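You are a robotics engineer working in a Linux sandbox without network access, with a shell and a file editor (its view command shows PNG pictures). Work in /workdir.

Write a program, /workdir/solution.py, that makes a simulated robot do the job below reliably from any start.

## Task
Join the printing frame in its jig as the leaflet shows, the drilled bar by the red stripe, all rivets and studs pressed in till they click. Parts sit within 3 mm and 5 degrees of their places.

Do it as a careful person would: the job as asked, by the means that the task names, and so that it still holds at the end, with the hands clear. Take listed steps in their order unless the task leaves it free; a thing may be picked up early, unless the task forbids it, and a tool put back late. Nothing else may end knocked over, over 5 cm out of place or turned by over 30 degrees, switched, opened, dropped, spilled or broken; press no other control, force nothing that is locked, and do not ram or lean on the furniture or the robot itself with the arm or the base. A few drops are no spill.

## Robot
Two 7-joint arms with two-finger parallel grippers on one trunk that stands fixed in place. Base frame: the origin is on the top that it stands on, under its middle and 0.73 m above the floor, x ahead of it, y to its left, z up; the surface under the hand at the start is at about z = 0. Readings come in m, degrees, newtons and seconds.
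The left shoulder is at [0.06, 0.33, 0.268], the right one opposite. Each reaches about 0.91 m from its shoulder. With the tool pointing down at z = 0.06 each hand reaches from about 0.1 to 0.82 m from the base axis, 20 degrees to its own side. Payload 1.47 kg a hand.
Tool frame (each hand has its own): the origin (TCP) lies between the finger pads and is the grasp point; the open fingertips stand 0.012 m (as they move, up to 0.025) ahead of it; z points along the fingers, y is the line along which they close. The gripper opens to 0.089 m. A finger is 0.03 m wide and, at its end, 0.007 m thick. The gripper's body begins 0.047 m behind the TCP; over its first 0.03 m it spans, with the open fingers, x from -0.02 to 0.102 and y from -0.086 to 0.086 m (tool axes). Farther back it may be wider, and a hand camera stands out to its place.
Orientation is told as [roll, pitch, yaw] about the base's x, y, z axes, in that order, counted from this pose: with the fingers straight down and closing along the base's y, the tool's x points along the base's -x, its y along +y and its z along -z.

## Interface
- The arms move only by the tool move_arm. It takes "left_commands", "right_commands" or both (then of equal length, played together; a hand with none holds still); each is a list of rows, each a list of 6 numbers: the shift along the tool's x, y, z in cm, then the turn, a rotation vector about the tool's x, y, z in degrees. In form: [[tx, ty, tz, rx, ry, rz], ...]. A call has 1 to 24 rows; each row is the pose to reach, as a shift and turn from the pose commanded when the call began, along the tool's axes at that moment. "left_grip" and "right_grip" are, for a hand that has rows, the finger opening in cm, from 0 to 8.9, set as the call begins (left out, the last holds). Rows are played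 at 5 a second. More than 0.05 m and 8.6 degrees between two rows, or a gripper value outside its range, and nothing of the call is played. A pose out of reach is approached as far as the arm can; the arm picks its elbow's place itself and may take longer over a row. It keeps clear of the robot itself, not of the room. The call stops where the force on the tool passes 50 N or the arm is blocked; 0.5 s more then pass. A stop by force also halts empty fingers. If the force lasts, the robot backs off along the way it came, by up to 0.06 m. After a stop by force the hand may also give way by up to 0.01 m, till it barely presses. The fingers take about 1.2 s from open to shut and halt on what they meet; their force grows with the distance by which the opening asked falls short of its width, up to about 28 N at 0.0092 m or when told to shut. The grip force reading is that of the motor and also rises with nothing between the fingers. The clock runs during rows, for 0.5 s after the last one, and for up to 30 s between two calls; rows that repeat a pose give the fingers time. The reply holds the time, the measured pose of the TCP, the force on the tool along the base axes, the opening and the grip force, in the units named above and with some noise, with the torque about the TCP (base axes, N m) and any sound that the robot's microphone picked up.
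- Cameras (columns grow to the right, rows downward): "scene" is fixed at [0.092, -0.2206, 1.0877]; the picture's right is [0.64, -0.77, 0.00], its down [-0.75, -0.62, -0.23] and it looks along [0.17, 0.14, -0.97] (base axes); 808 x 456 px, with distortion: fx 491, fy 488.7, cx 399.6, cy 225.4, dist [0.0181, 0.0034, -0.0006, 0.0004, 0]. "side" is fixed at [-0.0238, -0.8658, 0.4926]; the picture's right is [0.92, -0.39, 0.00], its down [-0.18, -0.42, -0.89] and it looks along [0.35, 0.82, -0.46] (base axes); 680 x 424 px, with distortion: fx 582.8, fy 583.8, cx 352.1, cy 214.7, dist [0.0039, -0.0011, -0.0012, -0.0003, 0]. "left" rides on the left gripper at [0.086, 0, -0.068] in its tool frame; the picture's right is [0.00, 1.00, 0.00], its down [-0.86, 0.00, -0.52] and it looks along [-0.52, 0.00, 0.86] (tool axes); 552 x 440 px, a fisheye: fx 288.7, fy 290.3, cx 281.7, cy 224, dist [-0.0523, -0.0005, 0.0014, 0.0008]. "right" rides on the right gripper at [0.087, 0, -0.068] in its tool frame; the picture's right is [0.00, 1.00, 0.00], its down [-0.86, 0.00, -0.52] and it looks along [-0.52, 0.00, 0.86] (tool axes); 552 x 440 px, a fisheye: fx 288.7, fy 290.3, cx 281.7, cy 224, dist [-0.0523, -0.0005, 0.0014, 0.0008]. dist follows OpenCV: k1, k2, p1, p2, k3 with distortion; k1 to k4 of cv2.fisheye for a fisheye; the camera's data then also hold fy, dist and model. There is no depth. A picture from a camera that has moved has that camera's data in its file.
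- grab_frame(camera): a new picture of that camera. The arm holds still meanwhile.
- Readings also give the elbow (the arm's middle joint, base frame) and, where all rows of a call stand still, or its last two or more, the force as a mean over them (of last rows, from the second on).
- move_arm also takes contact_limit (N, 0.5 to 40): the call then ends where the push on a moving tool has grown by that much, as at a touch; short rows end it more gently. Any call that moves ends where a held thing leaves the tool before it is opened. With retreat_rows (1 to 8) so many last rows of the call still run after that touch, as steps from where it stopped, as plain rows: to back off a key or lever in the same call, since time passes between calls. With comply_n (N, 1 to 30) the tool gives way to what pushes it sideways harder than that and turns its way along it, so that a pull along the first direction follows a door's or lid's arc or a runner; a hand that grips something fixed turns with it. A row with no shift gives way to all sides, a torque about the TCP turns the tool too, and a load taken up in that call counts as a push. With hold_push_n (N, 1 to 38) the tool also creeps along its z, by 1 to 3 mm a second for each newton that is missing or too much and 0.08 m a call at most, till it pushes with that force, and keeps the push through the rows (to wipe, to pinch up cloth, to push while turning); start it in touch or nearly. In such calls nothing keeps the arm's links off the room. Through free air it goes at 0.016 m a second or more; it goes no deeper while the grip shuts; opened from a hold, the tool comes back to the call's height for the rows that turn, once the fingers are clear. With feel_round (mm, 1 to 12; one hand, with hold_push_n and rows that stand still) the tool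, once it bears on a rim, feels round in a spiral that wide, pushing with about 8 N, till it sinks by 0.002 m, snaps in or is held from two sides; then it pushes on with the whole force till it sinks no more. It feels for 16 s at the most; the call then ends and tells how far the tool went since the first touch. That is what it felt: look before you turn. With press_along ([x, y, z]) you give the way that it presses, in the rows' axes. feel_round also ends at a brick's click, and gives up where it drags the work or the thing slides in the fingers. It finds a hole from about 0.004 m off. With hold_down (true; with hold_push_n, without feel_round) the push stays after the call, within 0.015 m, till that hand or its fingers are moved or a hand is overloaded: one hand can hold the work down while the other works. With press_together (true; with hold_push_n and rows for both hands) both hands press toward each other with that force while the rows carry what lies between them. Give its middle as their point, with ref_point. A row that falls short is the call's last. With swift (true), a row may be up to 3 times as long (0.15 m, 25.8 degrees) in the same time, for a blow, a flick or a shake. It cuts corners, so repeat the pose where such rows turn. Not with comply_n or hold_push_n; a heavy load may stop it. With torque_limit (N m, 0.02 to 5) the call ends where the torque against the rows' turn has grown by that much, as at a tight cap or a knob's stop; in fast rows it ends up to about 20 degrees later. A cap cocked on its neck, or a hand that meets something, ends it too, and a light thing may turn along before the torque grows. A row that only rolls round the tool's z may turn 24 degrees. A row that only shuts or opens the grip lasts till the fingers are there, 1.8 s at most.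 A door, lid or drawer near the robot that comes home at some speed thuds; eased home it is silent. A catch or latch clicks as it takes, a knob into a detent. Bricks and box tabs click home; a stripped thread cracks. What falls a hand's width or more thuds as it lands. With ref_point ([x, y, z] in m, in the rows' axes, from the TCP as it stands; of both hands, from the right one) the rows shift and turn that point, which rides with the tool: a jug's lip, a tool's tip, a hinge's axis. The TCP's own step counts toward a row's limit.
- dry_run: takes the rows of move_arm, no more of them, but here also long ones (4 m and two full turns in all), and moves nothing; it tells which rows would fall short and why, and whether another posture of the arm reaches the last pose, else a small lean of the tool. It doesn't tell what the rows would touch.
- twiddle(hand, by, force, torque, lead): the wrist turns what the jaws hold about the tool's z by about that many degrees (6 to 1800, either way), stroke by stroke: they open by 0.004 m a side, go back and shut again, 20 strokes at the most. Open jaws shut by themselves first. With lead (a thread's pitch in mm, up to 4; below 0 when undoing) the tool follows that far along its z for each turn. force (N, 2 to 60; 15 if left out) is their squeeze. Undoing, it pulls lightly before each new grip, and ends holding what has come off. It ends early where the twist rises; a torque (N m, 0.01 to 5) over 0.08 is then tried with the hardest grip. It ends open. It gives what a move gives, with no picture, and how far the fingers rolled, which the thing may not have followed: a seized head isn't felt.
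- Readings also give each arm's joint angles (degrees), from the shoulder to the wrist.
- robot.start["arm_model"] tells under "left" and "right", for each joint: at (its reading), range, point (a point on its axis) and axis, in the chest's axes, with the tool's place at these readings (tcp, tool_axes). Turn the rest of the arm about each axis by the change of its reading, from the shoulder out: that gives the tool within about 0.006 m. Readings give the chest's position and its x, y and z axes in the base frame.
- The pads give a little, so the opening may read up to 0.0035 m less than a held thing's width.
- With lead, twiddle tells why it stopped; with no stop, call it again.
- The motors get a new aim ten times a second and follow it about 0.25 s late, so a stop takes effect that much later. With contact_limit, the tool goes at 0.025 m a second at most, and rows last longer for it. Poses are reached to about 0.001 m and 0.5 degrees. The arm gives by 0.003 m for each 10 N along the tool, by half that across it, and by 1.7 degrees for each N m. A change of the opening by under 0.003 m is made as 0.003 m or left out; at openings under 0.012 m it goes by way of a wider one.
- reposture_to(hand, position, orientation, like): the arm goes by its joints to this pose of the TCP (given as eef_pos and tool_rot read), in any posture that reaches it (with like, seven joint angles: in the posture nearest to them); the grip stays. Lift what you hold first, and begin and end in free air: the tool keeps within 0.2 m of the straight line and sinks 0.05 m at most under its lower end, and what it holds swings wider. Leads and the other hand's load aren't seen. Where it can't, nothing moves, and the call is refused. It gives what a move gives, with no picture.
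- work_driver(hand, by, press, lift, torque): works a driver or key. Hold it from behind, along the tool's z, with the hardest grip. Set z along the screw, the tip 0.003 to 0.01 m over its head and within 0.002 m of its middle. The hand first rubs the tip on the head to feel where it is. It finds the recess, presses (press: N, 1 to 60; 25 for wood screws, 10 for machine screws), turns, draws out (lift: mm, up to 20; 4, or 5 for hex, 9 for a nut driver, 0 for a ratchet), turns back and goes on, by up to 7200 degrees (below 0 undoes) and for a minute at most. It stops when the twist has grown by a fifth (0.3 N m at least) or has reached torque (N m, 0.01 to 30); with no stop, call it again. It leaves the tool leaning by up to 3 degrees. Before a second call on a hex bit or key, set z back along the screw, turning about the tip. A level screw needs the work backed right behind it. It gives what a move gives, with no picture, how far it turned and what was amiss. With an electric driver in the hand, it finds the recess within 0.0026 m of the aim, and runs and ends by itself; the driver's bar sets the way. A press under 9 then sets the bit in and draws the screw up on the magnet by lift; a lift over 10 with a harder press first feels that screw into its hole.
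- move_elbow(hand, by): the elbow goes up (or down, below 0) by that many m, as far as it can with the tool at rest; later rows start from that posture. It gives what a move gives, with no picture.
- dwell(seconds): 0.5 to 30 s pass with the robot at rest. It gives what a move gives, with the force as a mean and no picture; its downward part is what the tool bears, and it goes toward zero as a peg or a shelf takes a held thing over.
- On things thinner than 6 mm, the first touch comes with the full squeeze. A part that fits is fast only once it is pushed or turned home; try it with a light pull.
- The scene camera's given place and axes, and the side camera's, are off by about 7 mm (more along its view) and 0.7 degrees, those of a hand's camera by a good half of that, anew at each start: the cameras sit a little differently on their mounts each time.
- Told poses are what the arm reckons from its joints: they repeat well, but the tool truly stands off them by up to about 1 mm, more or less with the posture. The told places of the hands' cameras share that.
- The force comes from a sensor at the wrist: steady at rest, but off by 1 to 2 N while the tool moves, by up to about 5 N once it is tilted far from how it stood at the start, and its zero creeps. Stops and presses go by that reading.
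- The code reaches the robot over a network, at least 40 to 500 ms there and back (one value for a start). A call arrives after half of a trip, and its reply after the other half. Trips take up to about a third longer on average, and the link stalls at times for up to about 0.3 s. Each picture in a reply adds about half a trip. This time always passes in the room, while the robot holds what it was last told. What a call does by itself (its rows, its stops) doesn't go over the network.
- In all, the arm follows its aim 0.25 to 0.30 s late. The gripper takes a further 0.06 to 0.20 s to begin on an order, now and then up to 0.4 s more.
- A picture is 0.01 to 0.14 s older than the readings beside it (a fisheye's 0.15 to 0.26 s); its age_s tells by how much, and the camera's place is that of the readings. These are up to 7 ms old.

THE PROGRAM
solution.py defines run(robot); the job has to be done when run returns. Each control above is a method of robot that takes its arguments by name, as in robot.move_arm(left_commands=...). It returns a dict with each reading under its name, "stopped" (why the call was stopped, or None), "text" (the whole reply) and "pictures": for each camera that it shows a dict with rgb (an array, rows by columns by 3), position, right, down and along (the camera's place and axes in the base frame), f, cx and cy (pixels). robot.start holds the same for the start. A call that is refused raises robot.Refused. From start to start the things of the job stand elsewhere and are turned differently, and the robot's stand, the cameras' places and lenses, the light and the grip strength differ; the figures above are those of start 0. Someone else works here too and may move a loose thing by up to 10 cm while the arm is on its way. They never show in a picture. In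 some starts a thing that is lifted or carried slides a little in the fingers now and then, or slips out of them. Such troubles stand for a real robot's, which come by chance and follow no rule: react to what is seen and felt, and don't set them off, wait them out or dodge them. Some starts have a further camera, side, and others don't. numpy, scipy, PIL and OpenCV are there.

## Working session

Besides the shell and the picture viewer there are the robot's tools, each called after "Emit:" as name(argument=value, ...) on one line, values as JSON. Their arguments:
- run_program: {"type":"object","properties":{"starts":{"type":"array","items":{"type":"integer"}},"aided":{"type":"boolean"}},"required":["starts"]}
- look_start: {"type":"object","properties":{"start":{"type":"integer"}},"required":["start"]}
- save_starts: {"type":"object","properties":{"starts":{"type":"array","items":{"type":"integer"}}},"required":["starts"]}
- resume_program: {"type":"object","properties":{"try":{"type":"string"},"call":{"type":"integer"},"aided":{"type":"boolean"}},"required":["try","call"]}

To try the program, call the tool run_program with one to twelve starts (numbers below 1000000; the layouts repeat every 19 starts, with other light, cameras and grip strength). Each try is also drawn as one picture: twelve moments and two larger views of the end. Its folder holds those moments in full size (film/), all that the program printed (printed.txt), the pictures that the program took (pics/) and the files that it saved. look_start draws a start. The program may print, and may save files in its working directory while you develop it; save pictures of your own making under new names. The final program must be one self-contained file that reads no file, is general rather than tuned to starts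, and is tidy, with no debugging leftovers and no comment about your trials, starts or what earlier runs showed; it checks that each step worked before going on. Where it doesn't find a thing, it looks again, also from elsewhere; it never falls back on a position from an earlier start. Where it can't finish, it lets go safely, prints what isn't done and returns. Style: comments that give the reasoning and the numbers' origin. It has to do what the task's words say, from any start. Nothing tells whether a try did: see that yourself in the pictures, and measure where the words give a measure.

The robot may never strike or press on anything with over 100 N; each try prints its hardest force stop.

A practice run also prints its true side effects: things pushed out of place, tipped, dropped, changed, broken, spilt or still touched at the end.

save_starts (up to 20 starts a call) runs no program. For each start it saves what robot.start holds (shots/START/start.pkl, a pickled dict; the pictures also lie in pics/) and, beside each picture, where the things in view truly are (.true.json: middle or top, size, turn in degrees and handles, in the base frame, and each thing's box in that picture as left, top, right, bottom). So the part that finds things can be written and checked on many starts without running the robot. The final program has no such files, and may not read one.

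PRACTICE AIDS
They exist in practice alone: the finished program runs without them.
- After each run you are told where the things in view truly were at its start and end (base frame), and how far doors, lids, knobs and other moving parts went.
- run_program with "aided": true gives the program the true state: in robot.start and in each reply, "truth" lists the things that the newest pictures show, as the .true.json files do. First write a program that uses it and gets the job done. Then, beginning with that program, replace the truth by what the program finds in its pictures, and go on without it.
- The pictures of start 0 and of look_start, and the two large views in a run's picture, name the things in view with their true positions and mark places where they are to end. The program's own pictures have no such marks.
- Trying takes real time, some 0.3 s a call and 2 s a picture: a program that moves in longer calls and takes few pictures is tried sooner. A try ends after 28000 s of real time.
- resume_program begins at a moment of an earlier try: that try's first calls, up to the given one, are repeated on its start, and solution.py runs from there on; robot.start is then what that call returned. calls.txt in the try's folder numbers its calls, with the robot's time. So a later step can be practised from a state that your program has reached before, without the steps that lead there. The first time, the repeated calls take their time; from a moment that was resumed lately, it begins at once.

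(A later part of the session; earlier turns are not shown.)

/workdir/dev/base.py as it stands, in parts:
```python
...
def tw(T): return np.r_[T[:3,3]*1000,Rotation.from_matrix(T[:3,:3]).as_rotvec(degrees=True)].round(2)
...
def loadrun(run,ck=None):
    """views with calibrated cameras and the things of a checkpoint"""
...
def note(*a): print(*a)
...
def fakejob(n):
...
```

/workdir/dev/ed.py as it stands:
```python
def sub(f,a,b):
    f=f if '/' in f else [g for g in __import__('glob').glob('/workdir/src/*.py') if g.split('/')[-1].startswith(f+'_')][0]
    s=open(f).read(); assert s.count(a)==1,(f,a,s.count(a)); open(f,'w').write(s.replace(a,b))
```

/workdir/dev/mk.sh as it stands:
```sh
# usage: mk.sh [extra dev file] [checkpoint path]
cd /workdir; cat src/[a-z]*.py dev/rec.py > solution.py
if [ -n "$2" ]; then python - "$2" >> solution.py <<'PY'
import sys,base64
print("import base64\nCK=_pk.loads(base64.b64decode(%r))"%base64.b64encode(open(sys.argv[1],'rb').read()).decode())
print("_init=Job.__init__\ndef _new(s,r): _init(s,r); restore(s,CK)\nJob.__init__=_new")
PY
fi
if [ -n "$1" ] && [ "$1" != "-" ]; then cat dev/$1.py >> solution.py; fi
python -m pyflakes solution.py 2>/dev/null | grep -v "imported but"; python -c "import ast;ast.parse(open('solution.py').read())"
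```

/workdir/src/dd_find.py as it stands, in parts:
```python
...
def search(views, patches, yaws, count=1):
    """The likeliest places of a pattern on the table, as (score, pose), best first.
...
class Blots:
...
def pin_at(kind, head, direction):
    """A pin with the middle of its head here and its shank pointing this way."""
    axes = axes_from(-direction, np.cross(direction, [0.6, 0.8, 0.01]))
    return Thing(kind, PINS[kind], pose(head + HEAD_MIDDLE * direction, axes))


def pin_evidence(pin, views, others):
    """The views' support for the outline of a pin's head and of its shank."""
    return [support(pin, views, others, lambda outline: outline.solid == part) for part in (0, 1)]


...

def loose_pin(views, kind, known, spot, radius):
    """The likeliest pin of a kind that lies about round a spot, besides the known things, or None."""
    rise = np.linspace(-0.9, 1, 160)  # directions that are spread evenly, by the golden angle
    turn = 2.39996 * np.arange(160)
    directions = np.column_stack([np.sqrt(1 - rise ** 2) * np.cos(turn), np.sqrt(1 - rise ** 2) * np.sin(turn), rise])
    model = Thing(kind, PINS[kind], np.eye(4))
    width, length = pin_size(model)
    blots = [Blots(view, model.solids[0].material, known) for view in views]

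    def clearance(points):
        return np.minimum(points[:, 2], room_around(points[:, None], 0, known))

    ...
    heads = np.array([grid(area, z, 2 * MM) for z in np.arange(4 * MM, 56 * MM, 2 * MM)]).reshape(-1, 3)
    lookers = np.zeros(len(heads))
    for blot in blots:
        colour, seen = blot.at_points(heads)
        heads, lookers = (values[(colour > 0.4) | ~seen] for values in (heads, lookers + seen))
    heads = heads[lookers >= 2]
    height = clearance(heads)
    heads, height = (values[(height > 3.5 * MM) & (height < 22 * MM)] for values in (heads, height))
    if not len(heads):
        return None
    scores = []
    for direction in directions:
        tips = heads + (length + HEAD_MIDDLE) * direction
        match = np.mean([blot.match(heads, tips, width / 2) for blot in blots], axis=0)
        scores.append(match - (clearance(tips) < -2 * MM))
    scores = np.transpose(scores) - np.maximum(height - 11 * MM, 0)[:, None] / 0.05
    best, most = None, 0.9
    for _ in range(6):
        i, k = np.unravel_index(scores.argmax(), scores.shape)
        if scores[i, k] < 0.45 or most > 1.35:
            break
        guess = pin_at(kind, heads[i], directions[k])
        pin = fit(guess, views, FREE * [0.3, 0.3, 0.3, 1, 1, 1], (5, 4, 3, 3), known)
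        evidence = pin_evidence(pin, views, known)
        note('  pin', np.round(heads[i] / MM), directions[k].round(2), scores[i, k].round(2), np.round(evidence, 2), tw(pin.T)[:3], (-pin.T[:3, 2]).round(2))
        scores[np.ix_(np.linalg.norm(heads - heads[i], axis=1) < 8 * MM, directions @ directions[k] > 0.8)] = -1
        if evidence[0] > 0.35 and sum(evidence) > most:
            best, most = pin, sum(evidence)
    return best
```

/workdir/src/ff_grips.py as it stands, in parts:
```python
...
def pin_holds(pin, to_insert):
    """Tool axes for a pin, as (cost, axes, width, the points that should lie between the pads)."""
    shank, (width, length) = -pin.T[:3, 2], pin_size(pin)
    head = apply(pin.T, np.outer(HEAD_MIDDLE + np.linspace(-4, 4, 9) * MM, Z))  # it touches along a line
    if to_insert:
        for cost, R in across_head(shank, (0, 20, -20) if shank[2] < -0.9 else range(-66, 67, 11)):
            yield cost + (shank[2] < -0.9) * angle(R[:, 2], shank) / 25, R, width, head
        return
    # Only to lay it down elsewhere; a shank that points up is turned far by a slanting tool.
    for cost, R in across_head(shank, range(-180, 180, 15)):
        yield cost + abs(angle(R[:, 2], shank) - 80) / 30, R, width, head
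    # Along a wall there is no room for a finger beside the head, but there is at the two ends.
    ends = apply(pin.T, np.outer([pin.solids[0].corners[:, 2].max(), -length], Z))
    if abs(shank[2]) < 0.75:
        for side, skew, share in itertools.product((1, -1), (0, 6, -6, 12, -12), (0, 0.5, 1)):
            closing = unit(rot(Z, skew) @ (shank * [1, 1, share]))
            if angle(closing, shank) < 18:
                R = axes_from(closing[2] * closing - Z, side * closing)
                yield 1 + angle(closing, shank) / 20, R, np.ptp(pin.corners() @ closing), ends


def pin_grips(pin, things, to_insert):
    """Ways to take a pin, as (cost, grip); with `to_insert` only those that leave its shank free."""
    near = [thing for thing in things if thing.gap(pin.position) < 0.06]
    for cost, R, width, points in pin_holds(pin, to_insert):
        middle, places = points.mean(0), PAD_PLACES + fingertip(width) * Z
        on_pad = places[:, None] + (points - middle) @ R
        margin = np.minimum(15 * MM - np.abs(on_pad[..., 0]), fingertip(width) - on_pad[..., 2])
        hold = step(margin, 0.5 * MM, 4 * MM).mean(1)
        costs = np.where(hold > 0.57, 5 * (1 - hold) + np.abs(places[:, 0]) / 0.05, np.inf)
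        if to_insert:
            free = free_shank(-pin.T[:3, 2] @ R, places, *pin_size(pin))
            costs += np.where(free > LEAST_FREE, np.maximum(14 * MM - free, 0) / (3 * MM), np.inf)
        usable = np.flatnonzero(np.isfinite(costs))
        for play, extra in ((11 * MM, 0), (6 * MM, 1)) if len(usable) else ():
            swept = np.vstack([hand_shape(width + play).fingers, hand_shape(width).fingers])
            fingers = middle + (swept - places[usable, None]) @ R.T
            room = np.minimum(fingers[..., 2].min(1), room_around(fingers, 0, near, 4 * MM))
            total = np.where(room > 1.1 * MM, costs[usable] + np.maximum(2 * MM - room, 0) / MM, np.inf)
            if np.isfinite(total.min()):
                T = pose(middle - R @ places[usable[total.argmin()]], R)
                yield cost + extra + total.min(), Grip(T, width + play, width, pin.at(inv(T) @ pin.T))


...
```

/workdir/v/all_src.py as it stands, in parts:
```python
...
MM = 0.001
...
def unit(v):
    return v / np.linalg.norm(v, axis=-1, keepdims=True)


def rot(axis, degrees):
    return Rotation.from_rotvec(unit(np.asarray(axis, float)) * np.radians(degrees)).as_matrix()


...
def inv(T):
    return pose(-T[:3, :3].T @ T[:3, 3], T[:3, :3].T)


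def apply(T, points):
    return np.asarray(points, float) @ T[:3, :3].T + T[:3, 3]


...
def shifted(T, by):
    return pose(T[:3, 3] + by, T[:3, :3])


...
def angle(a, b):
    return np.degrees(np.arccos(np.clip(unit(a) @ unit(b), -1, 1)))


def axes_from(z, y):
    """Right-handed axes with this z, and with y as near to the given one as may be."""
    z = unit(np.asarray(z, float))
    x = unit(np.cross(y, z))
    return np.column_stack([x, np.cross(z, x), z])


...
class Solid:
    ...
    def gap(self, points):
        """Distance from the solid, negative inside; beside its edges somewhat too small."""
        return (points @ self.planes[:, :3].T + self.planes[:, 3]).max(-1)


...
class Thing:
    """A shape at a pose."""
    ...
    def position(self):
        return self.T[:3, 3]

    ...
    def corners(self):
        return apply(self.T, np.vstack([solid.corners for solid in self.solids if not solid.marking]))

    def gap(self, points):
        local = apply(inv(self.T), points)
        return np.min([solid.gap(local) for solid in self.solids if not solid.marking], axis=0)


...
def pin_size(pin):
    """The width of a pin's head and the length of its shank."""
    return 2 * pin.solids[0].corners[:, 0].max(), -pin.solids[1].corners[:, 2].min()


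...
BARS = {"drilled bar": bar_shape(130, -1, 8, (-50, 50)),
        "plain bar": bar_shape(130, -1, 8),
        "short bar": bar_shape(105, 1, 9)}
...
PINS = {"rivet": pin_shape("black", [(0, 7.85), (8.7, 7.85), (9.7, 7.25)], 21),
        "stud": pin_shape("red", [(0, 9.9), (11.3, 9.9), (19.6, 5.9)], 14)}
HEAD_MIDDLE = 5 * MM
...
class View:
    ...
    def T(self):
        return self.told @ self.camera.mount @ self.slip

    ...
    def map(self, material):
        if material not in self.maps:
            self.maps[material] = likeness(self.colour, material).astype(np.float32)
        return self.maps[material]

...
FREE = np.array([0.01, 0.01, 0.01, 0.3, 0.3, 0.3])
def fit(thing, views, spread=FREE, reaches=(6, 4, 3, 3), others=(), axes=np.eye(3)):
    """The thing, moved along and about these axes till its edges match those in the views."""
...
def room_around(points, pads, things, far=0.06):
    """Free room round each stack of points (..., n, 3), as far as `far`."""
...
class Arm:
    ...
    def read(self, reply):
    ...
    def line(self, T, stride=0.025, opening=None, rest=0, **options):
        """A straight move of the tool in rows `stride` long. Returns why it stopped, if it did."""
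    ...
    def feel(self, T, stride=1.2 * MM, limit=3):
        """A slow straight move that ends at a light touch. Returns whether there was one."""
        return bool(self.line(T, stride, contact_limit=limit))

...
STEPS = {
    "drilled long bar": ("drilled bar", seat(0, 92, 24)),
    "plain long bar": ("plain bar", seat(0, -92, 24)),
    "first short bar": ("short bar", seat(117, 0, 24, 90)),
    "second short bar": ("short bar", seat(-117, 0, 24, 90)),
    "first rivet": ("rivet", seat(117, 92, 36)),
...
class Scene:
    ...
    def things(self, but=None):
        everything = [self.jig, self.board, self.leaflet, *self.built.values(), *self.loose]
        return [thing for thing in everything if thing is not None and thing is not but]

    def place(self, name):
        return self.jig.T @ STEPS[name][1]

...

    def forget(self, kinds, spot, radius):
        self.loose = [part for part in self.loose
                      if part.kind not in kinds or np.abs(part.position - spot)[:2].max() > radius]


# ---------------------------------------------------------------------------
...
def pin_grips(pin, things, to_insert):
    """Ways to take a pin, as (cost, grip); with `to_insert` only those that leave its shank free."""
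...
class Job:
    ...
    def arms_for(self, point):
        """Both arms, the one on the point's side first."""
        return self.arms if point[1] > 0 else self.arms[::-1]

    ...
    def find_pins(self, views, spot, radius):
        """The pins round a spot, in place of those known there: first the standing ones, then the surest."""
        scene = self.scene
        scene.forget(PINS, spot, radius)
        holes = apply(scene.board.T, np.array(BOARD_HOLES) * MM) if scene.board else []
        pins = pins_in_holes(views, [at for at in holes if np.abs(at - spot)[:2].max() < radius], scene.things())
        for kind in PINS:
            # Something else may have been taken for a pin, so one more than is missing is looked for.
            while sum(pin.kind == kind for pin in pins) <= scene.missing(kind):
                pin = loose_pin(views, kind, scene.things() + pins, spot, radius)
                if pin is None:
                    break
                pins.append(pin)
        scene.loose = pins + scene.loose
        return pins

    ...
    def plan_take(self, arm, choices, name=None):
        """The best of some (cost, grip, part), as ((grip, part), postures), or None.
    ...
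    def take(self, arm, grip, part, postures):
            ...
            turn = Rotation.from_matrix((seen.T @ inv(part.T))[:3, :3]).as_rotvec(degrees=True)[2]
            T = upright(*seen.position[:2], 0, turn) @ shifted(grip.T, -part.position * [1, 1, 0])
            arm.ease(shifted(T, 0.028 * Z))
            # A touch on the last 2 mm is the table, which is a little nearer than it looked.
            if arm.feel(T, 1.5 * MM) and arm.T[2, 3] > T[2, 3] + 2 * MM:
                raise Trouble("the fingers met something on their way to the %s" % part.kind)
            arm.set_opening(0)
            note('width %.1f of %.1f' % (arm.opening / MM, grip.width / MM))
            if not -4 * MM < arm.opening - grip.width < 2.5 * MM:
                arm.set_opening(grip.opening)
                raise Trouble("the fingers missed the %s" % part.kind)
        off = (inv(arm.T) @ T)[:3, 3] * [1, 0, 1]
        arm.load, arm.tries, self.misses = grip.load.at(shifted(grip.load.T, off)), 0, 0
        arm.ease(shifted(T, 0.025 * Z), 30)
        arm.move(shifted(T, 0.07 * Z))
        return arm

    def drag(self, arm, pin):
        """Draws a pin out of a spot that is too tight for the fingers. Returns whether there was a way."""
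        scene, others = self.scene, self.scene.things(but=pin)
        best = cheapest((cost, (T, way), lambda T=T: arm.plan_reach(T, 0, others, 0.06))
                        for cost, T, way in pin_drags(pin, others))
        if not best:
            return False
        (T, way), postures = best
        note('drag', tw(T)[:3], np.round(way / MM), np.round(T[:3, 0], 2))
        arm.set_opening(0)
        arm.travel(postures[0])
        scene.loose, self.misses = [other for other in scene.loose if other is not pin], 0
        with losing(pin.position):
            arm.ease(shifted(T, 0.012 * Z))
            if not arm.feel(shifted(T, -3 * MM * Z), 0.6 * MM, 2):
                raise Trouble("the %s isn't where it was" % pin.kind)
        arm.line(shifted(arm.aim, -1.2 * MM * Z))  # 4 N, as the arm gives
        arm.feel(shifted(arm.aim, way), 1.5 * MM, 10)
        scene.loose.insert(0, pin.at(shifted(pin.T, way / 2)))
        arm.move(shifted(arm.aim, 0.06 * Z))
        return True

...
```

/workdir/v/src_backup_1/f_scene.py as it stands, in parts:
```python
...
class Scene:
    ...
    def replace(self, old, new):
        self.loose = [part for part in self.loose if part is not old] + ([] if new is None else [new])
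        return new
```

```bash
cd /workdir && python - <<'EOF'
exec(open('dev/ed.py').read())
sub('dd','''def loose_pin(views, kind, known, spot, radius):
    """The likeliest pin of a kind that lies about round a spot, besides the known things, or None."""
    rise =''','''def likely_pins(views, kind, known, spot, radius):
    """Guesses at a pin that lies about round a spot, besides the known things, the likeliest first."""
    rise =''')
s=open('src/dd_find.py').read()
a=s.index("    if not len(heads):\n        return None")
s=s[:a]+'''    if not len(heads):
        return
    scores = []
    for direction in directions:
        tips = heads + (length + HEAD_MIDDLE) * direction
        match = np.mean([blot.match(heads, tips, width / 2) for blot in blots], axis=0)
        scores.append(match - (clearance(tips) < -2 * MM))
    scores = np.transpose(scores) - np.maximum(height - 11 * MM, 0)[:, None] / 0.05
    for _ in range(8):
        i, k = np.unravel_index(scores.argmax(), scores.shape)
        if scores[i, k] < 0.45:
            return
        yield pin_at(kind, heads[i], directions[k])
        scores[np.ix_(np.linalg.norm(heads - heads[i], axis=1) < 8 * MM, directions @ directions[k] > 0.8)] = -1


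def loose_pin(views, guesses, known):
    """The pin that the views bear out best, fitted from one of these guesses, or None."""
    best, most = None, 0.9
    for guess in guesses:
        # Shade spoils the guesses by a few mm, so the fit begins both with a narrow and a wide search.
        for reaches in ((5, 4, 3, 3), (12, 9, 6, 4, 3, 3)):
            pin = fit(guess, views, FREE * [0.3, 0.3, 0.3, 1, 1, 1], reaches, known)
            evidence = pin_evidence(pin, views, known)
            note('  pin', tw(guess.T)[:3], (-guess.T[:3, 2]).round(2), np.round(evidence, 2), tw(pin.T)[:3], (-pin.T[:3, 2]).round(2))
            if evidence[0] > 0.35 and sum(evidence) > most and room_around(pin.position[None], 0, known) > -3 * MM:
                best, most = pin, sum(evidence)
            if most > 1.35:
                return best
    return best
'''
open('src/dd_find.py','w').write(s)
sub('f','''    def forget(self, kinds, spot, radius):
        self.loose = [part for part in self.loose
                      if part.kind not in kinds or np.abs(part.position - spot)[:2].max() > radius]''','''    def forget(self, kinds, spot, radius):
        """Strikes the loose parts of these kinds round a spot off the list, and returns them."""
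        gone = [part for part in self.loose if part.kind in kinds and np.abs(part.position - spot)[:2].max() < radius]
        self.loose = [part for part in self.loose if part not in gone]
        return gone''')
sub('g','''        scene.forget(PINS, spot, radius)
        holes =''','''        earlier = scene.forget(PINS, spot, radius)
        holes =''')
sub('g','''                pin = loose_pin(views, kind, scene.things() + pins, spot, radius)
''','''                known = scene.things() + pins
                unclaimed = [pin for pin in earlier if pin.kind == kind and room_around(pin.position[None], 0, pins) > 0]
                pin = loose_pin(views, itertools.chain(unclaimed, likely_pins(views, kind, known, spot, radius)), known)
''')
EOF
cat > dev/t19.py <<'EOF'
exec(open('/workdir/dev/base.py').read())
st,V,sc=loadrun('011_start14',331)
pin=[t for t in sc.loose if abs(t.position[1]+0.242)<0.01][0]; known=sc.things(but=pin)
_n=note; note=lambda *a:None
for ks in [70,91,101,111,121,131,141,151,161]:
    vs=V[ks:ks+3]; t=time.time()
    p=loose_pin(vs,likely_pins(vs,'rivet',known,pin.position,0.045),known)
    print(ks,p and (tw(p.T)[:3],(-p.T[:3,2]).round(2),np.round(pin_evidence(p,vs,known),2)),round(time.time()-t,1))
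EOF
python dev/t19.py; cat dev/t15.py | head -50
```

```text
70 (array([ 374.4 , -242.65,    7.5 ]), array([ 0.82, -0.54, -0.21]), array([0.5 , 0.59])) 1.8
91 (array([ 374.23, -242.51,    7.39]), array([ 0.81, -0.57, -0.15]), array([0.57, 0.48])) 1.8
101 (array([ 374.35, -242.5 ,    7.29]), array([ 0.81, -0.54, -0.22]), array([0.55, 0.53])) 1.8
111 None 1.7
121 (array([ 374.35, -242.29,    7.08]), array([ 0.81, -0.54, -0.2 ]), array([0.56, 0.59])) 1.8
131 (array([ 374.37, -242.33,    7.2 ]), array([ 0.81, -0.54, -0.21]), array([0.62, 0.51])) 1.8
141 None 1.8
151 (array([ 374.42, -242.42,    7.32]), array([ 0.81, -0.54, -0.21]), array([0.58, 0.58])) 1.8
161 (array([ 374.4 , -242.44,    7.  ]), array([ 0.81, -0.55, -0.21]), array([0.6 , 0.52])) 1.8
exec(open('/workdir/dev/base.py').read())
D=pickle.load(open('/workdir/v/pins.pkl','rb'))
for n,L in D.items():
    job=fakejob(n); sc=job.scene; arm=job.right
    for PT,BT,JT,LT,st in L:
        sc.jig=Thing('jig',JIG,JT); sc.board=Thing('board',RIVET_BOARD,BT); sc.leaflet=Thing('leaflet',LEAFLET,LT)
        for name in list(STEPS)[:4]: sc.built[name]=Thing(STEPS[name][0],BARS[STEPS[name][0]],sc.place(name))
        pin=Thing('rivet',PINS['rivet'],PT); sc.loose=[pin]+[Thing(k,PINS[k],T) for k,T in st]; oth=sc.things(but=pin)
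        print('==',n,tw(PT)[:3],(-PT[:3,2]).round(2))
        for ins in (True,False):
            t0=time.time(); G=[(c,g,pin) for c,g in pin_grips(pin,oth,ins)]; t1=time.time()
            best=job.plan_take(arm,G,'second rivet' if ins else None)
            if not best: print('  ',ins,len(G),'none'); continue
            (g,_),ch=best; c=[c for c,h,_ in G if h is g][0]
            print('  ',ins,len(G),'cost %.1f'%c,'head',(apply(g.load.T,HEAD_MIDDLE*Z)*1000).round(1),'shank',(-g.load.T[:3,2]).round(2),'tool',g.T[:3,2].round(2),'x',g.T[2,0].round(2),'open %.1f'%(g.opening*1000),'room %.1f'%(1000*hand_room(g.T,hand_shape(g.opening),oth)),'free %.1f'%(1000*free_shank(-g.load.T[:3,2],apply(g.load.T,HEAD_MIDDLE*Z),*pin_size(pin))),ch[1].round(),'%.1fs %.1fs'%(t1-t0,time.time()-t1))
```

```bash
cd /workdir && cat > dev/t20.py <<'EOF'
exec(open('/workdir/dev/base.py').read())
note=lambda *a:None
from multiprocessing import Pool
def case(seed):
    r=np.random.default_rng(seed); n=int(r.choice([0,1,2,3,4,5,6,7,9,10,11,12,13,14,15,16,18]))
    job=fakejob(n); sc=job.scene; arm=job.right
    if sc.board is None or sc.jig is None: return None
    for name in list(STEPS)[:4]: sc.built[name]=Thing(STEPS[name][0],BARS[STEPS[name][0]],sc.place(name))
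    kind='rivet' if r.random()<0.7 else 'stud'
    for _ in range(5000):
        p=np.array([r.uniform(0.17,0.5),r.uniform(-0.45,0.15),0])
        oth=sc.things(); floor=0
        for z in (0.036,0.033,0.012,0.009):
            if room_around((p+(z-0.001)*Z)[None],0,oth)<0: floor=z; break
        d=rot(Z,r.uniform(0,360))@rot(Y,12 if kind=='rivet' else 24)@X
        pin=pin_at(kind,p,d); pin.T[2,3]+=floor+0.0001-pin.corners()[:,2].min()
        g=room_around(pin.corners()+0.0002*Z,0,oth)
        side=room_around((pin.corners()*[1,1,0]+(floor+0.006)*Z),0,oth)
        if g>0 and side<0.0055: break   # close to a wall
    sc.loose=[pin]; res=[]
    for arm in job.arms_for(pin.position)[:1]:
        for ins in (True,False):
            G=[(c,g,pin) for c,g in pin_grips(pin,oth,ins)]
            best=job.plan_take(arm,G,'second rivet' if ins else None)
            res.append(bool(best))
            if best: break
    loc=apply(inv(sc.jig.T),pin.position)/MM
    return seed,n,kind,floor,res,np.round(loc).tolist(),np.round(sc.jig.T[:3,:3].T@d,2).tolist(),round(side/MM,1),round(sc.board.gap(pin.position)/MM)
if __name__=='__main__':
    with Pool(os.cpu_count()) as P: R=[r for r in P.map(case,range(100)) if r]
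    print(len(R),'direct',sum(r[4][0] for r in R),'rough',sum(r[4]==[False,True] for r in R))
    for r in R:
        if not any(r[4]): print(r)
EOF
nproc; time OMP_NUM_THREADS=1 python dev/t20.py
```

```text
2
100 direct 22 rough 46
(3, 14, 'rivet', 0.012, [False, False], [-20.0, -120.0, 20.0], [0.52, -0.83, -0.21], np.float64(2.8), 169)
(5, 12, 'stud', 0, [False, False], [-157.0, -125.0, 9.0], [0.75, -0.53, -0.41], np.float64(0.5), 384)
(10, 14, 'rivet', 0.012, [False, False], [94.0, 63.0, 20.0], [-0.11, -0.97, -0.21], np.float64(1.0), 280)
(13, 16, 'stud', 0.012, [False, False], [-9.0, -123.0, 21.0], [-0.82, -0.39, -0.41], np.float64(4.5), 232)
(14, 2, 'rivet', 0.012, [False, False], [-144.0, -40.0, 20.0], [0.31, -0.93, -0.21], np.float64(5.0), 324)
(19, 11, 'stud', 0, [False, False], [-159.0, -81.0, 9.0], [0.4, 0.82, -0.41], np.float64(0.0), 345)
(21, 5, 'rivet', 0, [False, False], [-161.0, 85.0, 8.0], [-0.95, 0.25, -0.21], np.float64(0.2), 340)
(22, 14, 'rivet', 0, [False, False], [-73.0, 136.0, 8.0], [0.87, 0.44, -0.21], np.float64(0.8), 112)
(25, 9, 'rivet', 0, [False, False], [5.0, 141.0, 8.0], [0.77, 0.61, -0.21], np.float64(4.8), 37)
(26, 15, 'rivet', 0.012, [False, False], [141.0, 14.0, 20.0], [-0.34, -0.92, -0.21], np.float64(1.0), 139)
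(28, 12, 'stud', 0, [False, False], [33.0, 177.0, 9.0], [-0.68, 0.62, -0.41], np.float64(1.9), 216)
(29, 16, 'rivet', 0.009, [False, False], [276.0, 37.0, 17.0], [-0.71, 0.67, -0.21], np.float64(1.6), 8)
(32, 15, 'rivet', 0, [False, False], [-105.0, 136.0, 8.0], [0.25, 0.95, -0.21], np.float64(0.1), 302)
(33, 15, 'rivet', 0.012, [False, False], [-41.0, 120.0, 20.0], [0.61, 0.76, -0.21], np.float64(2.7), 253)
(41, 12, 'stud', 0, [False, False], [234.0, 142.0, 9.0], [-0.39, -0.82, -0.41], np.float64(3.5), 13)
(44, 12, 'rivet', 0.012, [False, False], [-147.0, -2.0, 20.0], [-0.83, 0.51, -0.21], np.float64(4.6), 383)
(51, 6, 'rivet', 0, [False, False], [164.0, -62.0, 8.0], [0.8, 0.56, -0.21], np.float64(2.1), 69)
(53, 13, 'stud', 0.009, [False, False], [377.0, -18.0, 18.0], [0.47, 0.78, -0.41], np.float64(0.1), 9)
(60, 2, 'rivet', 0, [False, False], [38.0, 137.0, 8.0], [-0.45, 0.87, -0.21], np.float64(0.4), 255)
(67, 14, 'rivet', 0.009, [False, False], [-193.0, -11.0, 17.0], [-0.54, 0.82, -0.21], np.float64(1.0), 8)
(70, 11, 'stud', 0.009, [False, False], [263.0, -110.0, 18.0], [0.85, 0.33, -0.41], np.float64(3.7), 9)
(73, 14, 'rivet', 0, [False, False], [64.0, -137.0, 8.0], [0.44, -0.88, -0.21], np.float64(0.1), 253)
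(76, 10, 'stud', 0.012, [False, False], [65.0, 68.0, 21.0], [-0.91, 0.03, -0.41], np.float64(0.8), 191)
(78, 13, 'stud', 0.009, [False, False], [264.0, 28.0, 18.0], [0.0, -0.91, -0.41], np.float64(1.6), 9)
(79, 1, 'rivet', 0, [False, False], [43.0, -139.0, 8.0], [-0.73, -0.65, -0.21], np.float64(2.5), 232)
(80, 16, 'rivet', 0, [False, False], [261.0, 63.0, 8.0], [0.24, -0.95, -0.21], np.float64(3.2), 15)
(83, 13, 'rivet', 0.012, [False, False], [-88.0, -64.0, 20.0], [-0.62, 0.75, -0.21], np.float64(0.6), 254)
(91, 13, 'stud', 0.009, [False, False], [421.0, 107.0, 18.0], [0.59, -0.7, -0.41], np.float64(4.5), 9)
(92, 7, 'rivet', 0.012, [False, False], [-86.0, -71.0, 20.0], [0.96, -0.18, -0.21], np.float64(0.7), 246)
(94, 0, 'stud', 0.012, [False, False], [-144.0, -42.0, 21.0], [-0.01, -0.91, -0.41], np.float64(4.3), 411)
(96, 15, 'stud', 0.009, [False, False], [210.0, 269.0, 18.0], [0.69, 0.6, -0.41], np.float64(0.8), 9)
(99, 18, 'rivet', 0.012, [False, False], [84.0, 52.0, 20.0], [0.81, -0.55, -0.21], np.float64(2.0), 160)
real	3m25.638s
user	6m41.784s
sys	0m1.132s
```

```bash
cd /workdir && python - <<'EOF'
exec(open('dev/ed.py').read())
s=open('src/ff_grips.py').read()
a=s.index("    # Along a wall there is no room"); b=s.index("def pin_grips")
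s=s[:a]+'''    # By a wall there is no room for a finger beside the head. The fingers then shut along the wall,
    # on the pin's two ends; a pin that lies very askew turns between them till they have its head.
    ways = [*itertools.product(range(-78, 79, 6), [0]), *itertools.product((0, 8, -8), (0.5, 1))]
    for skew, share in ways if abs(shank[2]) < 0.75 else ():
        closing = unit(rot(Z, skew) @ (shank * [1, 1, share]))
        if angle(closing, shank * [1, 1, 1]) < 18 or abs(shank[2]) < 0.45:
            reach = pin.corners() @ closing
            ends = apply(pin.T, np.outer([HEAD_MIDDLE, -length * np.cos(np.radians(skew))], Z))
            ends += ((reach.max() + reach.min()) / 2 - ends.mean(0) @ closing) * closing
            for side in (1, -1):
                R = axes_from(closing[2] * closing - Z, side * closing)
                yield 1 + angle(closing, shank) / 20, R, np.ptp(reach), ends


'''.replace("shank * [1, 1, 1]","shank")+s[b:]
open('src/ff_grips.py','w').write(s)
sub('g','''            if not -4 * MM < arm.opening - grip.width < 2.5 * MM:''','''            least = grip.width if is_bar else pin_size(part)[0]
            if not least - 4 * MM < arm.opening < grip.width + 2.5 * MM:''')
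sub('g','''        arm.line(shifted(arm.aim, -1.2 * MM * Z))  # 4 N, as the arm gives
        arm.feel(shifted(arm.aim, way), 1.5 * MM, 10)
''','''        arm.line(arm.aim, rest=4, hold_push_n=5)
        arm.line(shifted(arm.aim, way), 1.5 * MM, hold_push_n=5)
''')
EOF
sed -i 's/range(100)/[3,5,10,13,14,19,21,22,25,26,28,29,32,33,41,44,51,53,60,67,70,73,76,78,79,80,83,91,92,94,96,99]/' dev/t20.py; time OMP_NUM_THREADS=1 python dev/t20.py; sh dev/mk.sh - runs/011_start14/ck_331.pkl; grep -n "" runs/011_start14/calls.txt | sed -n 328,334p | cut -c1-150
```

```text
32 direct 0 rough 27
(10, 14, 'rivet', 0.012, [False, False], [94.0, 63.0, 20.0], [-0.11, -0.97, -0.21], np.float64(1.0), 280)
(14, 2, 'rivet', 0.012, [False, False], [-144.0, -40.0, 20.0], [0.31, -0.93, -0.21], np.float64(5.0), 324)
(83, 13, 'rivet', 0.012, [False, False], [-88.0, -64.0, 20.0], [-0.62, 0.75, -0.21], np.float64(0.6), 254)
(92, 7, 'rivet', 0.012, [False, False], [-86.0, -71.0, 20.0], [0.96, -0.18, -0.21], np.float64(0.7), 246)
(99, 18, 'rivet', 0.012, [False, False], [84.0, 52.0, 20.0], [0.81, -0.55, -0.21], np.float64(2.0), 160)
328:328 564.9 s move_arm
329:329 569.4 s move_arm
330:330 571.8 s move_arm
331:331 573.2 s move_arm
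332:332 576.4 s reposture_to
333:333 577.5 s dwell
334:334 577.6 s grab_frame
real	1m55.268s
user	3m30.228s
sys	0m1.721s
```

Emit:
resume_program(try="011_start14", call=331)

```text
start 14: the program crashed; ended at 573 s after 0 calls; force stops 0; side effects: none; picture: runs/012_start14/film.png
truly, at the start (base frame, m): frame jig middle [0.318, -0.082, 0.015], turned 92.0 degrees; short bar middle [0.352, 0.303, 0.021], turned -4.0 degrees; drilled long bar middle [0.348, 0.245, 0.021], turned -4.0 degrees; short bar middle [0.345, 0.187, 0.021], turned -4.0 degrees; plain long bar middle [0.341, 0.13, 0.021], turned -4.0 degrees; black push rivet middle [0.333, -0.309, 0.028], turned -89.0 degrees; black push rivet middle [0.324, -0.414, 0.011], turned -87.0 degrees; black push rivet middle [0.378, -0.245, 0.007], turned -135.0 degrees; black push rivet middle [0.343, -0.478, 0.007], turned -92.0 degrees; red register stud middle [0.463, -0.307, 0.036], turned -89.0 degrees; red register stud middle [0.464, -0.367, 0.036], turned -89.0 degrees; frame leaflet middle [0.646, -0.033, 0.133], turned -96.0 degrees; rivet board middle [0.399, -0.338, 0.017], turned -89.0 degrees; timber board middle [0.349, 0.216, 0.009], turned -94.0 degrees
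truly, at the end (base frame, m): frame jig middle [0.318, -0.082, 0.015], turned 92.0 degrees; short bar middle [0.321, -0.199, 0.024], turned -178.0 degrees; drilled long bar middle [0.226, -0.084, 0.024], turned -88.0 degrees; short bar middle [0.314, 0.036, 0.024], turned -178.0 degrees; plain long bar middle [0.409, -0.078, 0.024], turned 92.0 degrees; black push rivet middle [0.222, 0.033, 0.031], turned -56.0 degrees; black push rivet middle [0.324, -0.414, 0.011], turned -87.0 degrees; black push rivet middle [0.378, -0.245, 0.007], turned -135.0 degrees; black push rivet middle [0.343, -0.478, 0.007], turned -92.0 degrees; red register stud middle [0.463, -0.307, 0.036], turned -89.0 degrees; red register stud middle [0.464, -0.367, 0.036], turned -89.0 degrees; timber board middle [0.349, 0.216, 0.009], turned -94.0 degrees; frame leaflet middle [0.646, -0.033, 0.133], turned -96.0 degrees; rivet board middle [0.399, -0.338, 0.017], turned -89.0 degrees
Traceback (most recent call last):
  File "solution.py", line 2203, in run
    try: go(REC)
         ~~^^^^^
  File "solution.py", line 2145, in run
    job = Job(robot)
  File "solution.py", line 2215, in _new
    def _new(s,r): _init(s,r); restore(s,CK)
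                   ~~~~~^^^^^
  File "solution.py", line 1594, in __init__
    self.left, self.right = self.arms = [Arm(robot, name, self.scene) for name in ("left", "right")]
                                         ~~~^^^^^^^^^^^^^^^^^^^^^^^^^
  File "solution.py", line 1103, in __init__
    picture = robot.start["pictures"][name]
              ~~~~~~~~~~~~~~~~~~~~~~~^^^^^^
KeyError: 'left'
```

```bash
cd /workdir && sed -n 100,196p runs/011_start14/trace.txt | grep -v "dwel\|picture" | cut -c1-235
```

```text
  [78 move l t=148/183 p=[379.2, 126.3, 66.6] r=[-0.2, 0.1, 176.4] F=[-0.2, -0.3, -1.1] w=25.9/28 q=[23, 0, 10, 147, 0, 32, 29] {'contact_limit': 30} ] err=[0.2, 0.1, 0.7, 0.2, -0.1, -0.0]
  [79 move l t=150/184 p=[378.4, 126.4, 111.6] r=[-0.2, 0.1, 176.4] F=[0.0, -0.5, -1.1] w=25.9/28 q=[23, -7, 10, 146, 1, 41, 28]  ] err=[-0.6, 0.2, 0.7, 0.2, -0.1, -0.0]
  [80 repo l t=152/187 p=[409.3, -41.2, 115.3] r=[0.2, 0.1, -88.4] F=[0.1, 0.0, -1.3] w=25.9/28 q=[40, 16, 7, 117, -3, 47, 140] dq=3  ]
  # 82 in hand [-1.2  0.4  0.2] [0.0, 1.9, -0.2] support 0.67
  # 82 jig [0.7, -0.2, 0.4, -0.2, -0.2, 0.1] support 0.81
  [83 move l t=156/192 p=[409.3, -38.6, 77.0] r=[0.2, -2.0, -88.4] F=[-0.2, 0.3, -1.3] w=25.9/28 q=[39, 18, 7, 121, -2, 39, 139] {'contact_limit': 8} ] err=[-0.0, 0.1, 0.2, -0.2, -0.0, -0.1]
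  # 85 in hand [ 0.6 -0.5  2.6] [-0.0, 1.6, 0.3] support 0.77
  # 85 jig [0.8, -0.2, 0.6, 0.2, -0.3, 0.0] support 0.81
  [86 move l t=158/195 p=[410.5, -37.9, 72.8] r=[-0.4, -3.3, -88.2] F=[0.2, 0.2, -1.1] w=25.9/28 q=[38, 19, 8, 121, 0, 38, 137] {'contact_limit': 8} ] err=[0.6, 0.7, -0.2, -0.0, 0.2, -0.2]
  [87 move l t=163/201 p=[409.2, -38.6, 49.6] r=[-0.2, -3.4, -88.1] F=[-0.6, -0.2, -1.6] w=25.9/28 q=[36, 22, 10, 122, -2, 34, 139] {'contact_limit': 5} stopped in row 20 (left hand): touch] err=[-0.7, -0.0, 0.0, -0.1, -0.0, -0.1]
  # 87 down [0.0, -0.5, 3.7, -0.0, -0.1, -0.1]
  [88 move l t=164/203 p=[410.1, -38.2, 65.6] r=[-0.1, -3.4, -88.1] F=[-0.1, 0.2, -1.1] w=25.9/28 q=[36, 20, 10, 122, -2, 36, 138] {'contact_limit': 8} ] err=[0.2, 0.4, 1.0, -0.1, -0.1, -0.1]
  [89 move l t=166/204 p=[410.5, -39.7, 79.0] r=[-0.2, -3.4, -88.1] F=[0.2, 0.0, -1.2] w=25.9/28 q=[36, 18, 10, 121, -1, 38, 138] {'contact_limit': 8} ] err=[0.3, -0.1, 1.0, -0.1, -0.0, -0.1]
  # 91 in hand [-0.1 -0.1  0.4] [0.1, 0.2, 0.1] support 0.74
  # 91 jig [0.8, -0.3, 0.5, 0.2, -0.3, 0.1] support 0.76
  [92 move l t=168/207 p=[410.7, -39.8, 74.3] r=[-0.1, -3.4, -88.1] F=[0.1, -0.1, -1.0] w=25.9/27 q=[36, 19, 10, 121, -1, 38, 138] {'contact_limit': 8} ] err=[0.4, -0.4, 1.1, -0.0, -0.0, -0.1]
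  [93 move l t=171/211 p=[410.0, -39.0, 60.4] r=[-0.2, -3.5, -88.1] F=[-0.3, 0.3, -0.4] w=25.9/28 q=[36, 20, 10, 122, -1, 36, 138] {'contact_limit': 5} stopped in row 13 (left hand): touch] err=[-0.3, 0.4, 0.0, -0.1, 0.1, -0.1]
  # 93 down [0.5, 0.1, 14.2, -0.1, -0.1, -0.1]
  [94 move l t=172/213 p=[411.0, -39.4, 75.8] r=[-0.2, -3.4, -88.1] F=[0.0, 0.0, -1.0] w=25.9/28 q=[36, 19, 10, 121, -1, 38, 138] {'contact_limit': 8} ] err=[0.7, 0.0, 0.4, -0.0, 0.1, -0.1]
  [95 move l t=173/214 p=[410.2, -37.7, 78.3] r=[-0.2, -3.3, -88.1] F=[0.1, 0.2, -1.1] w=25.9/28 q=[36, 18, 10, 122, -1, 38, 138] {'contact_limit': 8} ] err=[0.0, -0.3, 0.1, 0.1, 0.1, -0.1]
  # 97 in hand [ 0.4  0.  -0.2] [0.0, 0.2, 0.0] support 0.74
  # 97 jig [0.9, -0.3, 0.5, 0.2, -0.3, 0.0] support 0.78
  [98 move l t=175/217 p=[410.5, -38.1, 73.3] r=[-0.2, -3.4, -88.1] F=[0.0, 0.2, -1.3] w=25.9/28 q=[36, 19, 10, 122, -1, 38, 138] {'contact_limit': 8} ] err=[0.4, -0.5, 0.4, 0.2, 0.1, -0.1]
  [99 move l t=180/223 p=[409.3, -37.8, 48.1] r=[-0.2, -3.3, -88.1] F=[-1.1, 0.4, -1.5] w=25.9/28 q=[37, 22, 9, 122, -2, 34, 138] {'contact_limit': 5} stopped in row 22 (left hand): touch] err=[-0.8, -0.2, 0.0, 0.3, 0.1, -0.1]
  # 99 down [-1.0, -0.5, 2.0, -0.1, 0.4, -0.1]
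  [100 move l t=181/225 p=[409.2, -38.0, 48.2] r=[-0.2, -3.4, -88.1] F=[-1.0, 0.1, -0.9] w=25.9/28 q=[37, 22, 9, 122, -2, 34, 138] {'contact_limit': 3} stopped in row 2 (left hand): touch] err=[-0.4, -0.6, -0.3, 0.2, 0.1, -0.1]
  # 100 slid [-0.7, -0.6, 2.2, -0.1, 0.3, -0.1]
  [101 move l t=182/226 p=[409.8, -37.4, 49.0] r=[-0.2, -3.4, -88.1] F=[-0.3, 0.0, -0.5] w=38.1/0 q=[37, 22, 9, 122, -2, 34, 138] {'left_grip': 3.8} ] err=[0.2, 0.0, 0.5, 0.2, 0.1, -0.1]
  [102 move l t=184/227 p=[410.3, -37.5, 71.6] r=[-0.1, -3.4, -88.1] F=[0.1, 0.2, -0.4] w=38.1/0 q=[36, 19, 9, 122, -1, 37, 138] {'contact_limit': 8} ] err=[0.2, 0.1, 0.7, 0.3, -0.0, -0.1]
  [103 move l t=185/228 p=[410.2, -37.7, 115.8] r=[0.0, -3.5, -88.1] F=[0.0, -0.2, -0.3] w=38.1/0 q=[36, 14, 10, 120, 0, 44, 138]  ] err=[0.1, -0.1, -0.1, 0.2, -0.1, -0.1]
  # 105 jig [0.9, -0.2, 0.8, 0.1, -0.4, 0.0] support 0.78
  # 105 built plain long bar [1.0, -0.8, -0.0, 0.0, 0.0, 179.9] support 0.78
  # 105 ===== first short bar 1 t=186
  # 105 take short bar [-13.0, 0.0, 21.0] [ 0. -0.  1.] opening 44.0 tool [-0.  0. -1.]
  [106 move l t=188/231 p=[410.1, -37.8, 115.7] r=[0.0, -3.5, -88.1] F=[0.2, -0.1, -0.2] w=44.0/0 q=[36, 14, 10, 120, 0, 44, 138] {'left_grip': 4.4} ] err=[-0.0, -0.2, -0.2, 0.2, -0.1, -0.1]
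  [107 repo l t=191/233 p=[357.4, 185.2, 111.3] r=[0.0, 0.0, 176.4] F=[0.4, 0.3, -0.4] w=44.0/0 q=[26, -16, 0, 154, 0, 41, 22] dq=2  ]
  # 109 below [0.2 0.  0.3] [-0.0, 0.3, 0.0] support 0.94
  [110 move l t=194/236 p=[357.4, 185.1, 69.0] r=[0.0, 0.0, 176.5] F=[0.1, -0.1, -0.3] w=44.0/0 q=[26, -9, 0, 157, 0, 32, 22] {'contact_limit': 8} ] err=[-0.2, -0.1, 0.2, -0.0, -0.0, 0.1]
  [111 move l t=199/239 p=[357.9, 184.7, 41.2] r=[0.0, 0.1, 176.5] F=[0.0, 0.2, -0.3] w=44.0/0 q=[26, -3, 0, 157, 0, 26, 22] {'contact_limit': 3} ] err=[0.3, -0.5, 0.4, -0.0, -0.1, 0.1]
  [112 move l t=200/240 p=[358.0, 184.7, 41.2] r=[0.0, 0.0, 176.4] F=[-0.3, 0.3, 0.1] w=25.9/28 q=[26, -3, 0, 157, 0, 26, 22] {'left_grip': 0} ] err=[0.4, -0.5, 0.4, -0.0, -0.0, -0.0]
  # 112 width 25.9 of 26.0
  [113 move l t=202/242 p=[357.4, 185.1, 65.7] r=[0.0, 0.1, 176.5] F=[0.2, 0.2, -1.1] w=25.9/28 q=[26, -8, 0, 157, 0, 31, 22] {'contact_limit': 30} ] err=[-0.2, -0.1, -0.1, -0.0, -0.1, 0.1]
  [114 move l t=203/243 p=[357.2, 185.0, 110.6] r=[0.0, 0.0, 176.5] F=[0.3, 0.0, -1.1] w=25.9/28 q=[26, -16, 0, 155, 0, 41, 22]  ] err=[-0.4, -0.2, -0.2, -0.0, -0.0, 0.1]
  [115 repo l t=205/246 p=[328.7, 36.4, 114.9] r=[-0.3, 0.0, -178.4] F=[0.2, -0.1, -1.0] w=25.9/28 q=[33, -4, 15, 141, 1, 42, 48] dq=5  ]
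  # 117 in hand [-0.7 -0.2 -1.8] [-0.0, 0.0, 0.1] support 0.82
  # 117 jig [-0.9, -0.7, -0.6, -0.0, -0.4, 0.2] support 0.84
  [118 move l t=210/251 p=[328.7, 34.9, 75.5] r=[-0.4, -0.1, -177.9] F=[0.2, 0.2, -1.0] w=25.9/28 q=[33, 2, 15, 143, -1, 35, 51] {'contact_limit': 8} ] err=[-0.6, -0.1, -0.2, 0.0, 0.1, -0.0]
  # 120 in hand [-0.   0.1  0.8] [0.0, -0.5, 0.1] support 0.71
  # 120 jig [-1.1, -0.3, -0.1, -0.1, -0.2, 0.1] support 0.86
  [121 move l t=212/254 p=[328.8, 34.7, 72.1] r=[-0.1, 0.4, -177.9] F=[0.3, 0.0, -0.8] w=25.9/28 q=[33, 3, 15, 143, -2, 34, 51] {'contact_limit': 8} ] err=[-0.1, -0.3, 0.4, -0.1, 0.2, -0.0]
  [122 move l t=216/259 p=[328.9, 34.7, 56.1] r=[-0.1, 0.1, -178.0] F=[0.6, -0.3, -0.6] w=25.9/28 q=[33, 5, 15, 143, -3, 31, 52] {'contact_limit': 5} stopped in row 15 (left hand): touch] err=[0.0, -0.3, 0.0, -0.1, 0.5, -0.1]
  # 122 down [0.1, -0.7, 11.5, 0.1, -0.5, -0.1]
  [123 move l t=217/260 p=[328.5, 35.1, 71.1] r=[-0.3, 0.8, -178.0] F=[0.3, -0.1, -1.1] w=25.9/28 q=[33, 3, 15, 143, -3, 34, 52] {'contact_limit': 8} ] err=[-0.4, 0.1, 0.0, 0.1, -0.2, -0.1]
  [124 move l t=218/261 p=[327.5, 35.3, 75.9] r=[-0.3, 0.8, -178.0] F=[0.3, 0.0, -1.1] w=25.9/27 q=[33, 2, 15, 143, -2, 35, 52] {'contact_limit': 8} ] err=[-0.3, -0.4, -0.8, 0.1, -0.2, -0.1]
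  # 126 in hand [ 0.  -0.  -0.1] [-0.0, -0.1, 0.0] support 0.72
  # 126 jig [-1.0, -0.2, -0.3, -0.1, -0.2, 0.1] support 0.87
  [127 move l t=220/264 p=[327.9, 35.0, 71.2] r=[-0.3, 0.8, -178.0] F=[0.2, 0.5, -1.1] w=25.9/28 q=[33, 3, 15, 144, -3, 34, 52] {'contact_limit': 8} ] err=[0.2, -0.7, -0.3, 0.1, -0.2, -0.1]
  [128 move l t=224/269 p=[327.8, 34.9, 54.9] r=[-0.3, 0.9, -178.0] F=[-0.1, 0.3, 0.2] w=25.9/28 q=[33, 5, 15, 144, -4, 31, 54] {'contact_limit': 5} stopped in row 15 (left hand): touch] err=[0.1, -0.8, 0.0, 0.1, -0.3, -0.1]
  # 128 down [0.9, -1.0, 10.3, -0.1, 0.3, -0.1]
  [129 move l t=225/271 p=[327.4, 35.4, 70.2] r=[-0.3, 0.8, -178.0] F=[0.3, 0.1, -1.1] w=25.9/28 q=[33, 3, 15, 144, -3, 34, 52] {'contact_limit': 8} ] err=[-0.3, -0.3, 0.3, 0.1, -0.2, -0.1]
  [130 move l t=226/272 p=[330.1, 35.4, 77.0] r=[-0.3, 0.8, -178.0] F=[0.0, 0.5, -1.0] w=25.9/28 q=[33, 2, 15, 143, -2, 35, 52] {'contact_limit': 8} ] err=[0.4, -0.3, 0.5, 0.1, -0.2, -0.1]
  # 132 in hand [-0.1 -0.   0.2] [0.0, 0.1, -0.0] support 0.68
  # 132 jig [-0.9, -0.2, -0.1, -0.1, -0.2, 0.1] support 0.86
  [133 move l t=228/275 p=[329.9, 35.3, 72.5] r=[-0.3, 0.8, -178.0] F=[0.3, 0.2, -0.9] w=25.9/28 q=[33, 3, 15, 143, -3, 34, 52] {'contact_limit': 8} ] err=[0.0, -0.5, 0.5, 0.1, -0.3, -0.1]
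  [134 move l t=231/277 p=[330.3, 34.8, 66.8] r=[-0.3, 1.0, -178.0] F=[-0.3, 0.1, 0.9] w=25.9/29 q=[33, 4, 15, 143, -3, 33, 52] {'contact_limit': 5} stopped in row 7 (left hand): touch] err=[0.4, -1.0, 0.0, 0.1, -0.5, -0.1]
  # 134 down [-1.6, -0.8, 21.7, -0.1, 0.5, -0.1]
  [135 move l t=232/279 p=[330.0, 35.2, 81.3] r=[-0.4, 0.5, -178.0] F=[0.1, 0.1, -1.0] w=25.9/28 q=[33, 2, 15, 143, -2, 36, 51] {'contact_limit': 8} ] err=[0.1, -0.6, -0.5, 0.2, 0.0, -0.1]
  [136 move l t=233/280 p=[329.3, 34.3, 76.8] r=[-0.4, 0.4, -178.0] F=[0.1, 0.1, -0.9] w=25.9/28 q=[33, 2, 15, 143, -2, 35, 52] {'contact_limit': 8} ] err=[0.3, 0.2, -0.2, 0.2, 0.1, -0.1]
  # 138 in hand [ 0.1  0.  -0. ] [-0.0, 0.1, -0.0] support 0.71
  # 138 jig [-1.0, -0.5, -0.2, -0.1, -0.2, 0.1] support 0.85
  [139 move l t=235/283 p=[329.2, 34.0, 71.3] r=[-0.4, 0.5, -178.0] F=[0.4, -0.1, -0.8] w=25.9/27 q=[33, 3, 15, 143, -2, 34, 52] {'contact_limit': 8} ] err=[0.1, -0.1, -0.4, 0.2, -0.1, -0.1]
  [140 move l t=239/288 p=[329.8, 33.2, 55.9] r=[-0.3, 0.1, -178.1] F=[0.4, 0.5, 1.0] w=25.9/28 q=[33, 6, 15, 143, -3, 32, 52] {'contact_limit': 5} stopped in row 16 (left hand): touch] err=[0.7, -0.9, 0.0, 0.1, 0.3, -0.2]
  # 140 down [-0.6, 0.8, 11.3, -0.1, -0.3, -0.2]
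  [141 move l t=240/290 p=[329.4, 34.0, 71.2] r=[0.0, 0.6, -178.1] F=[0.1, 0.2, -0.7] w=25.9/28 q=[33, 3, 15, 143, -2, 34, 52] {'contact_limit': 8} ] err=[0.3, -0.1, 0.3, -0.2, -0.2, -0.2]
  # 141 TROUBLE the first short bar doesn't go down into its place
```

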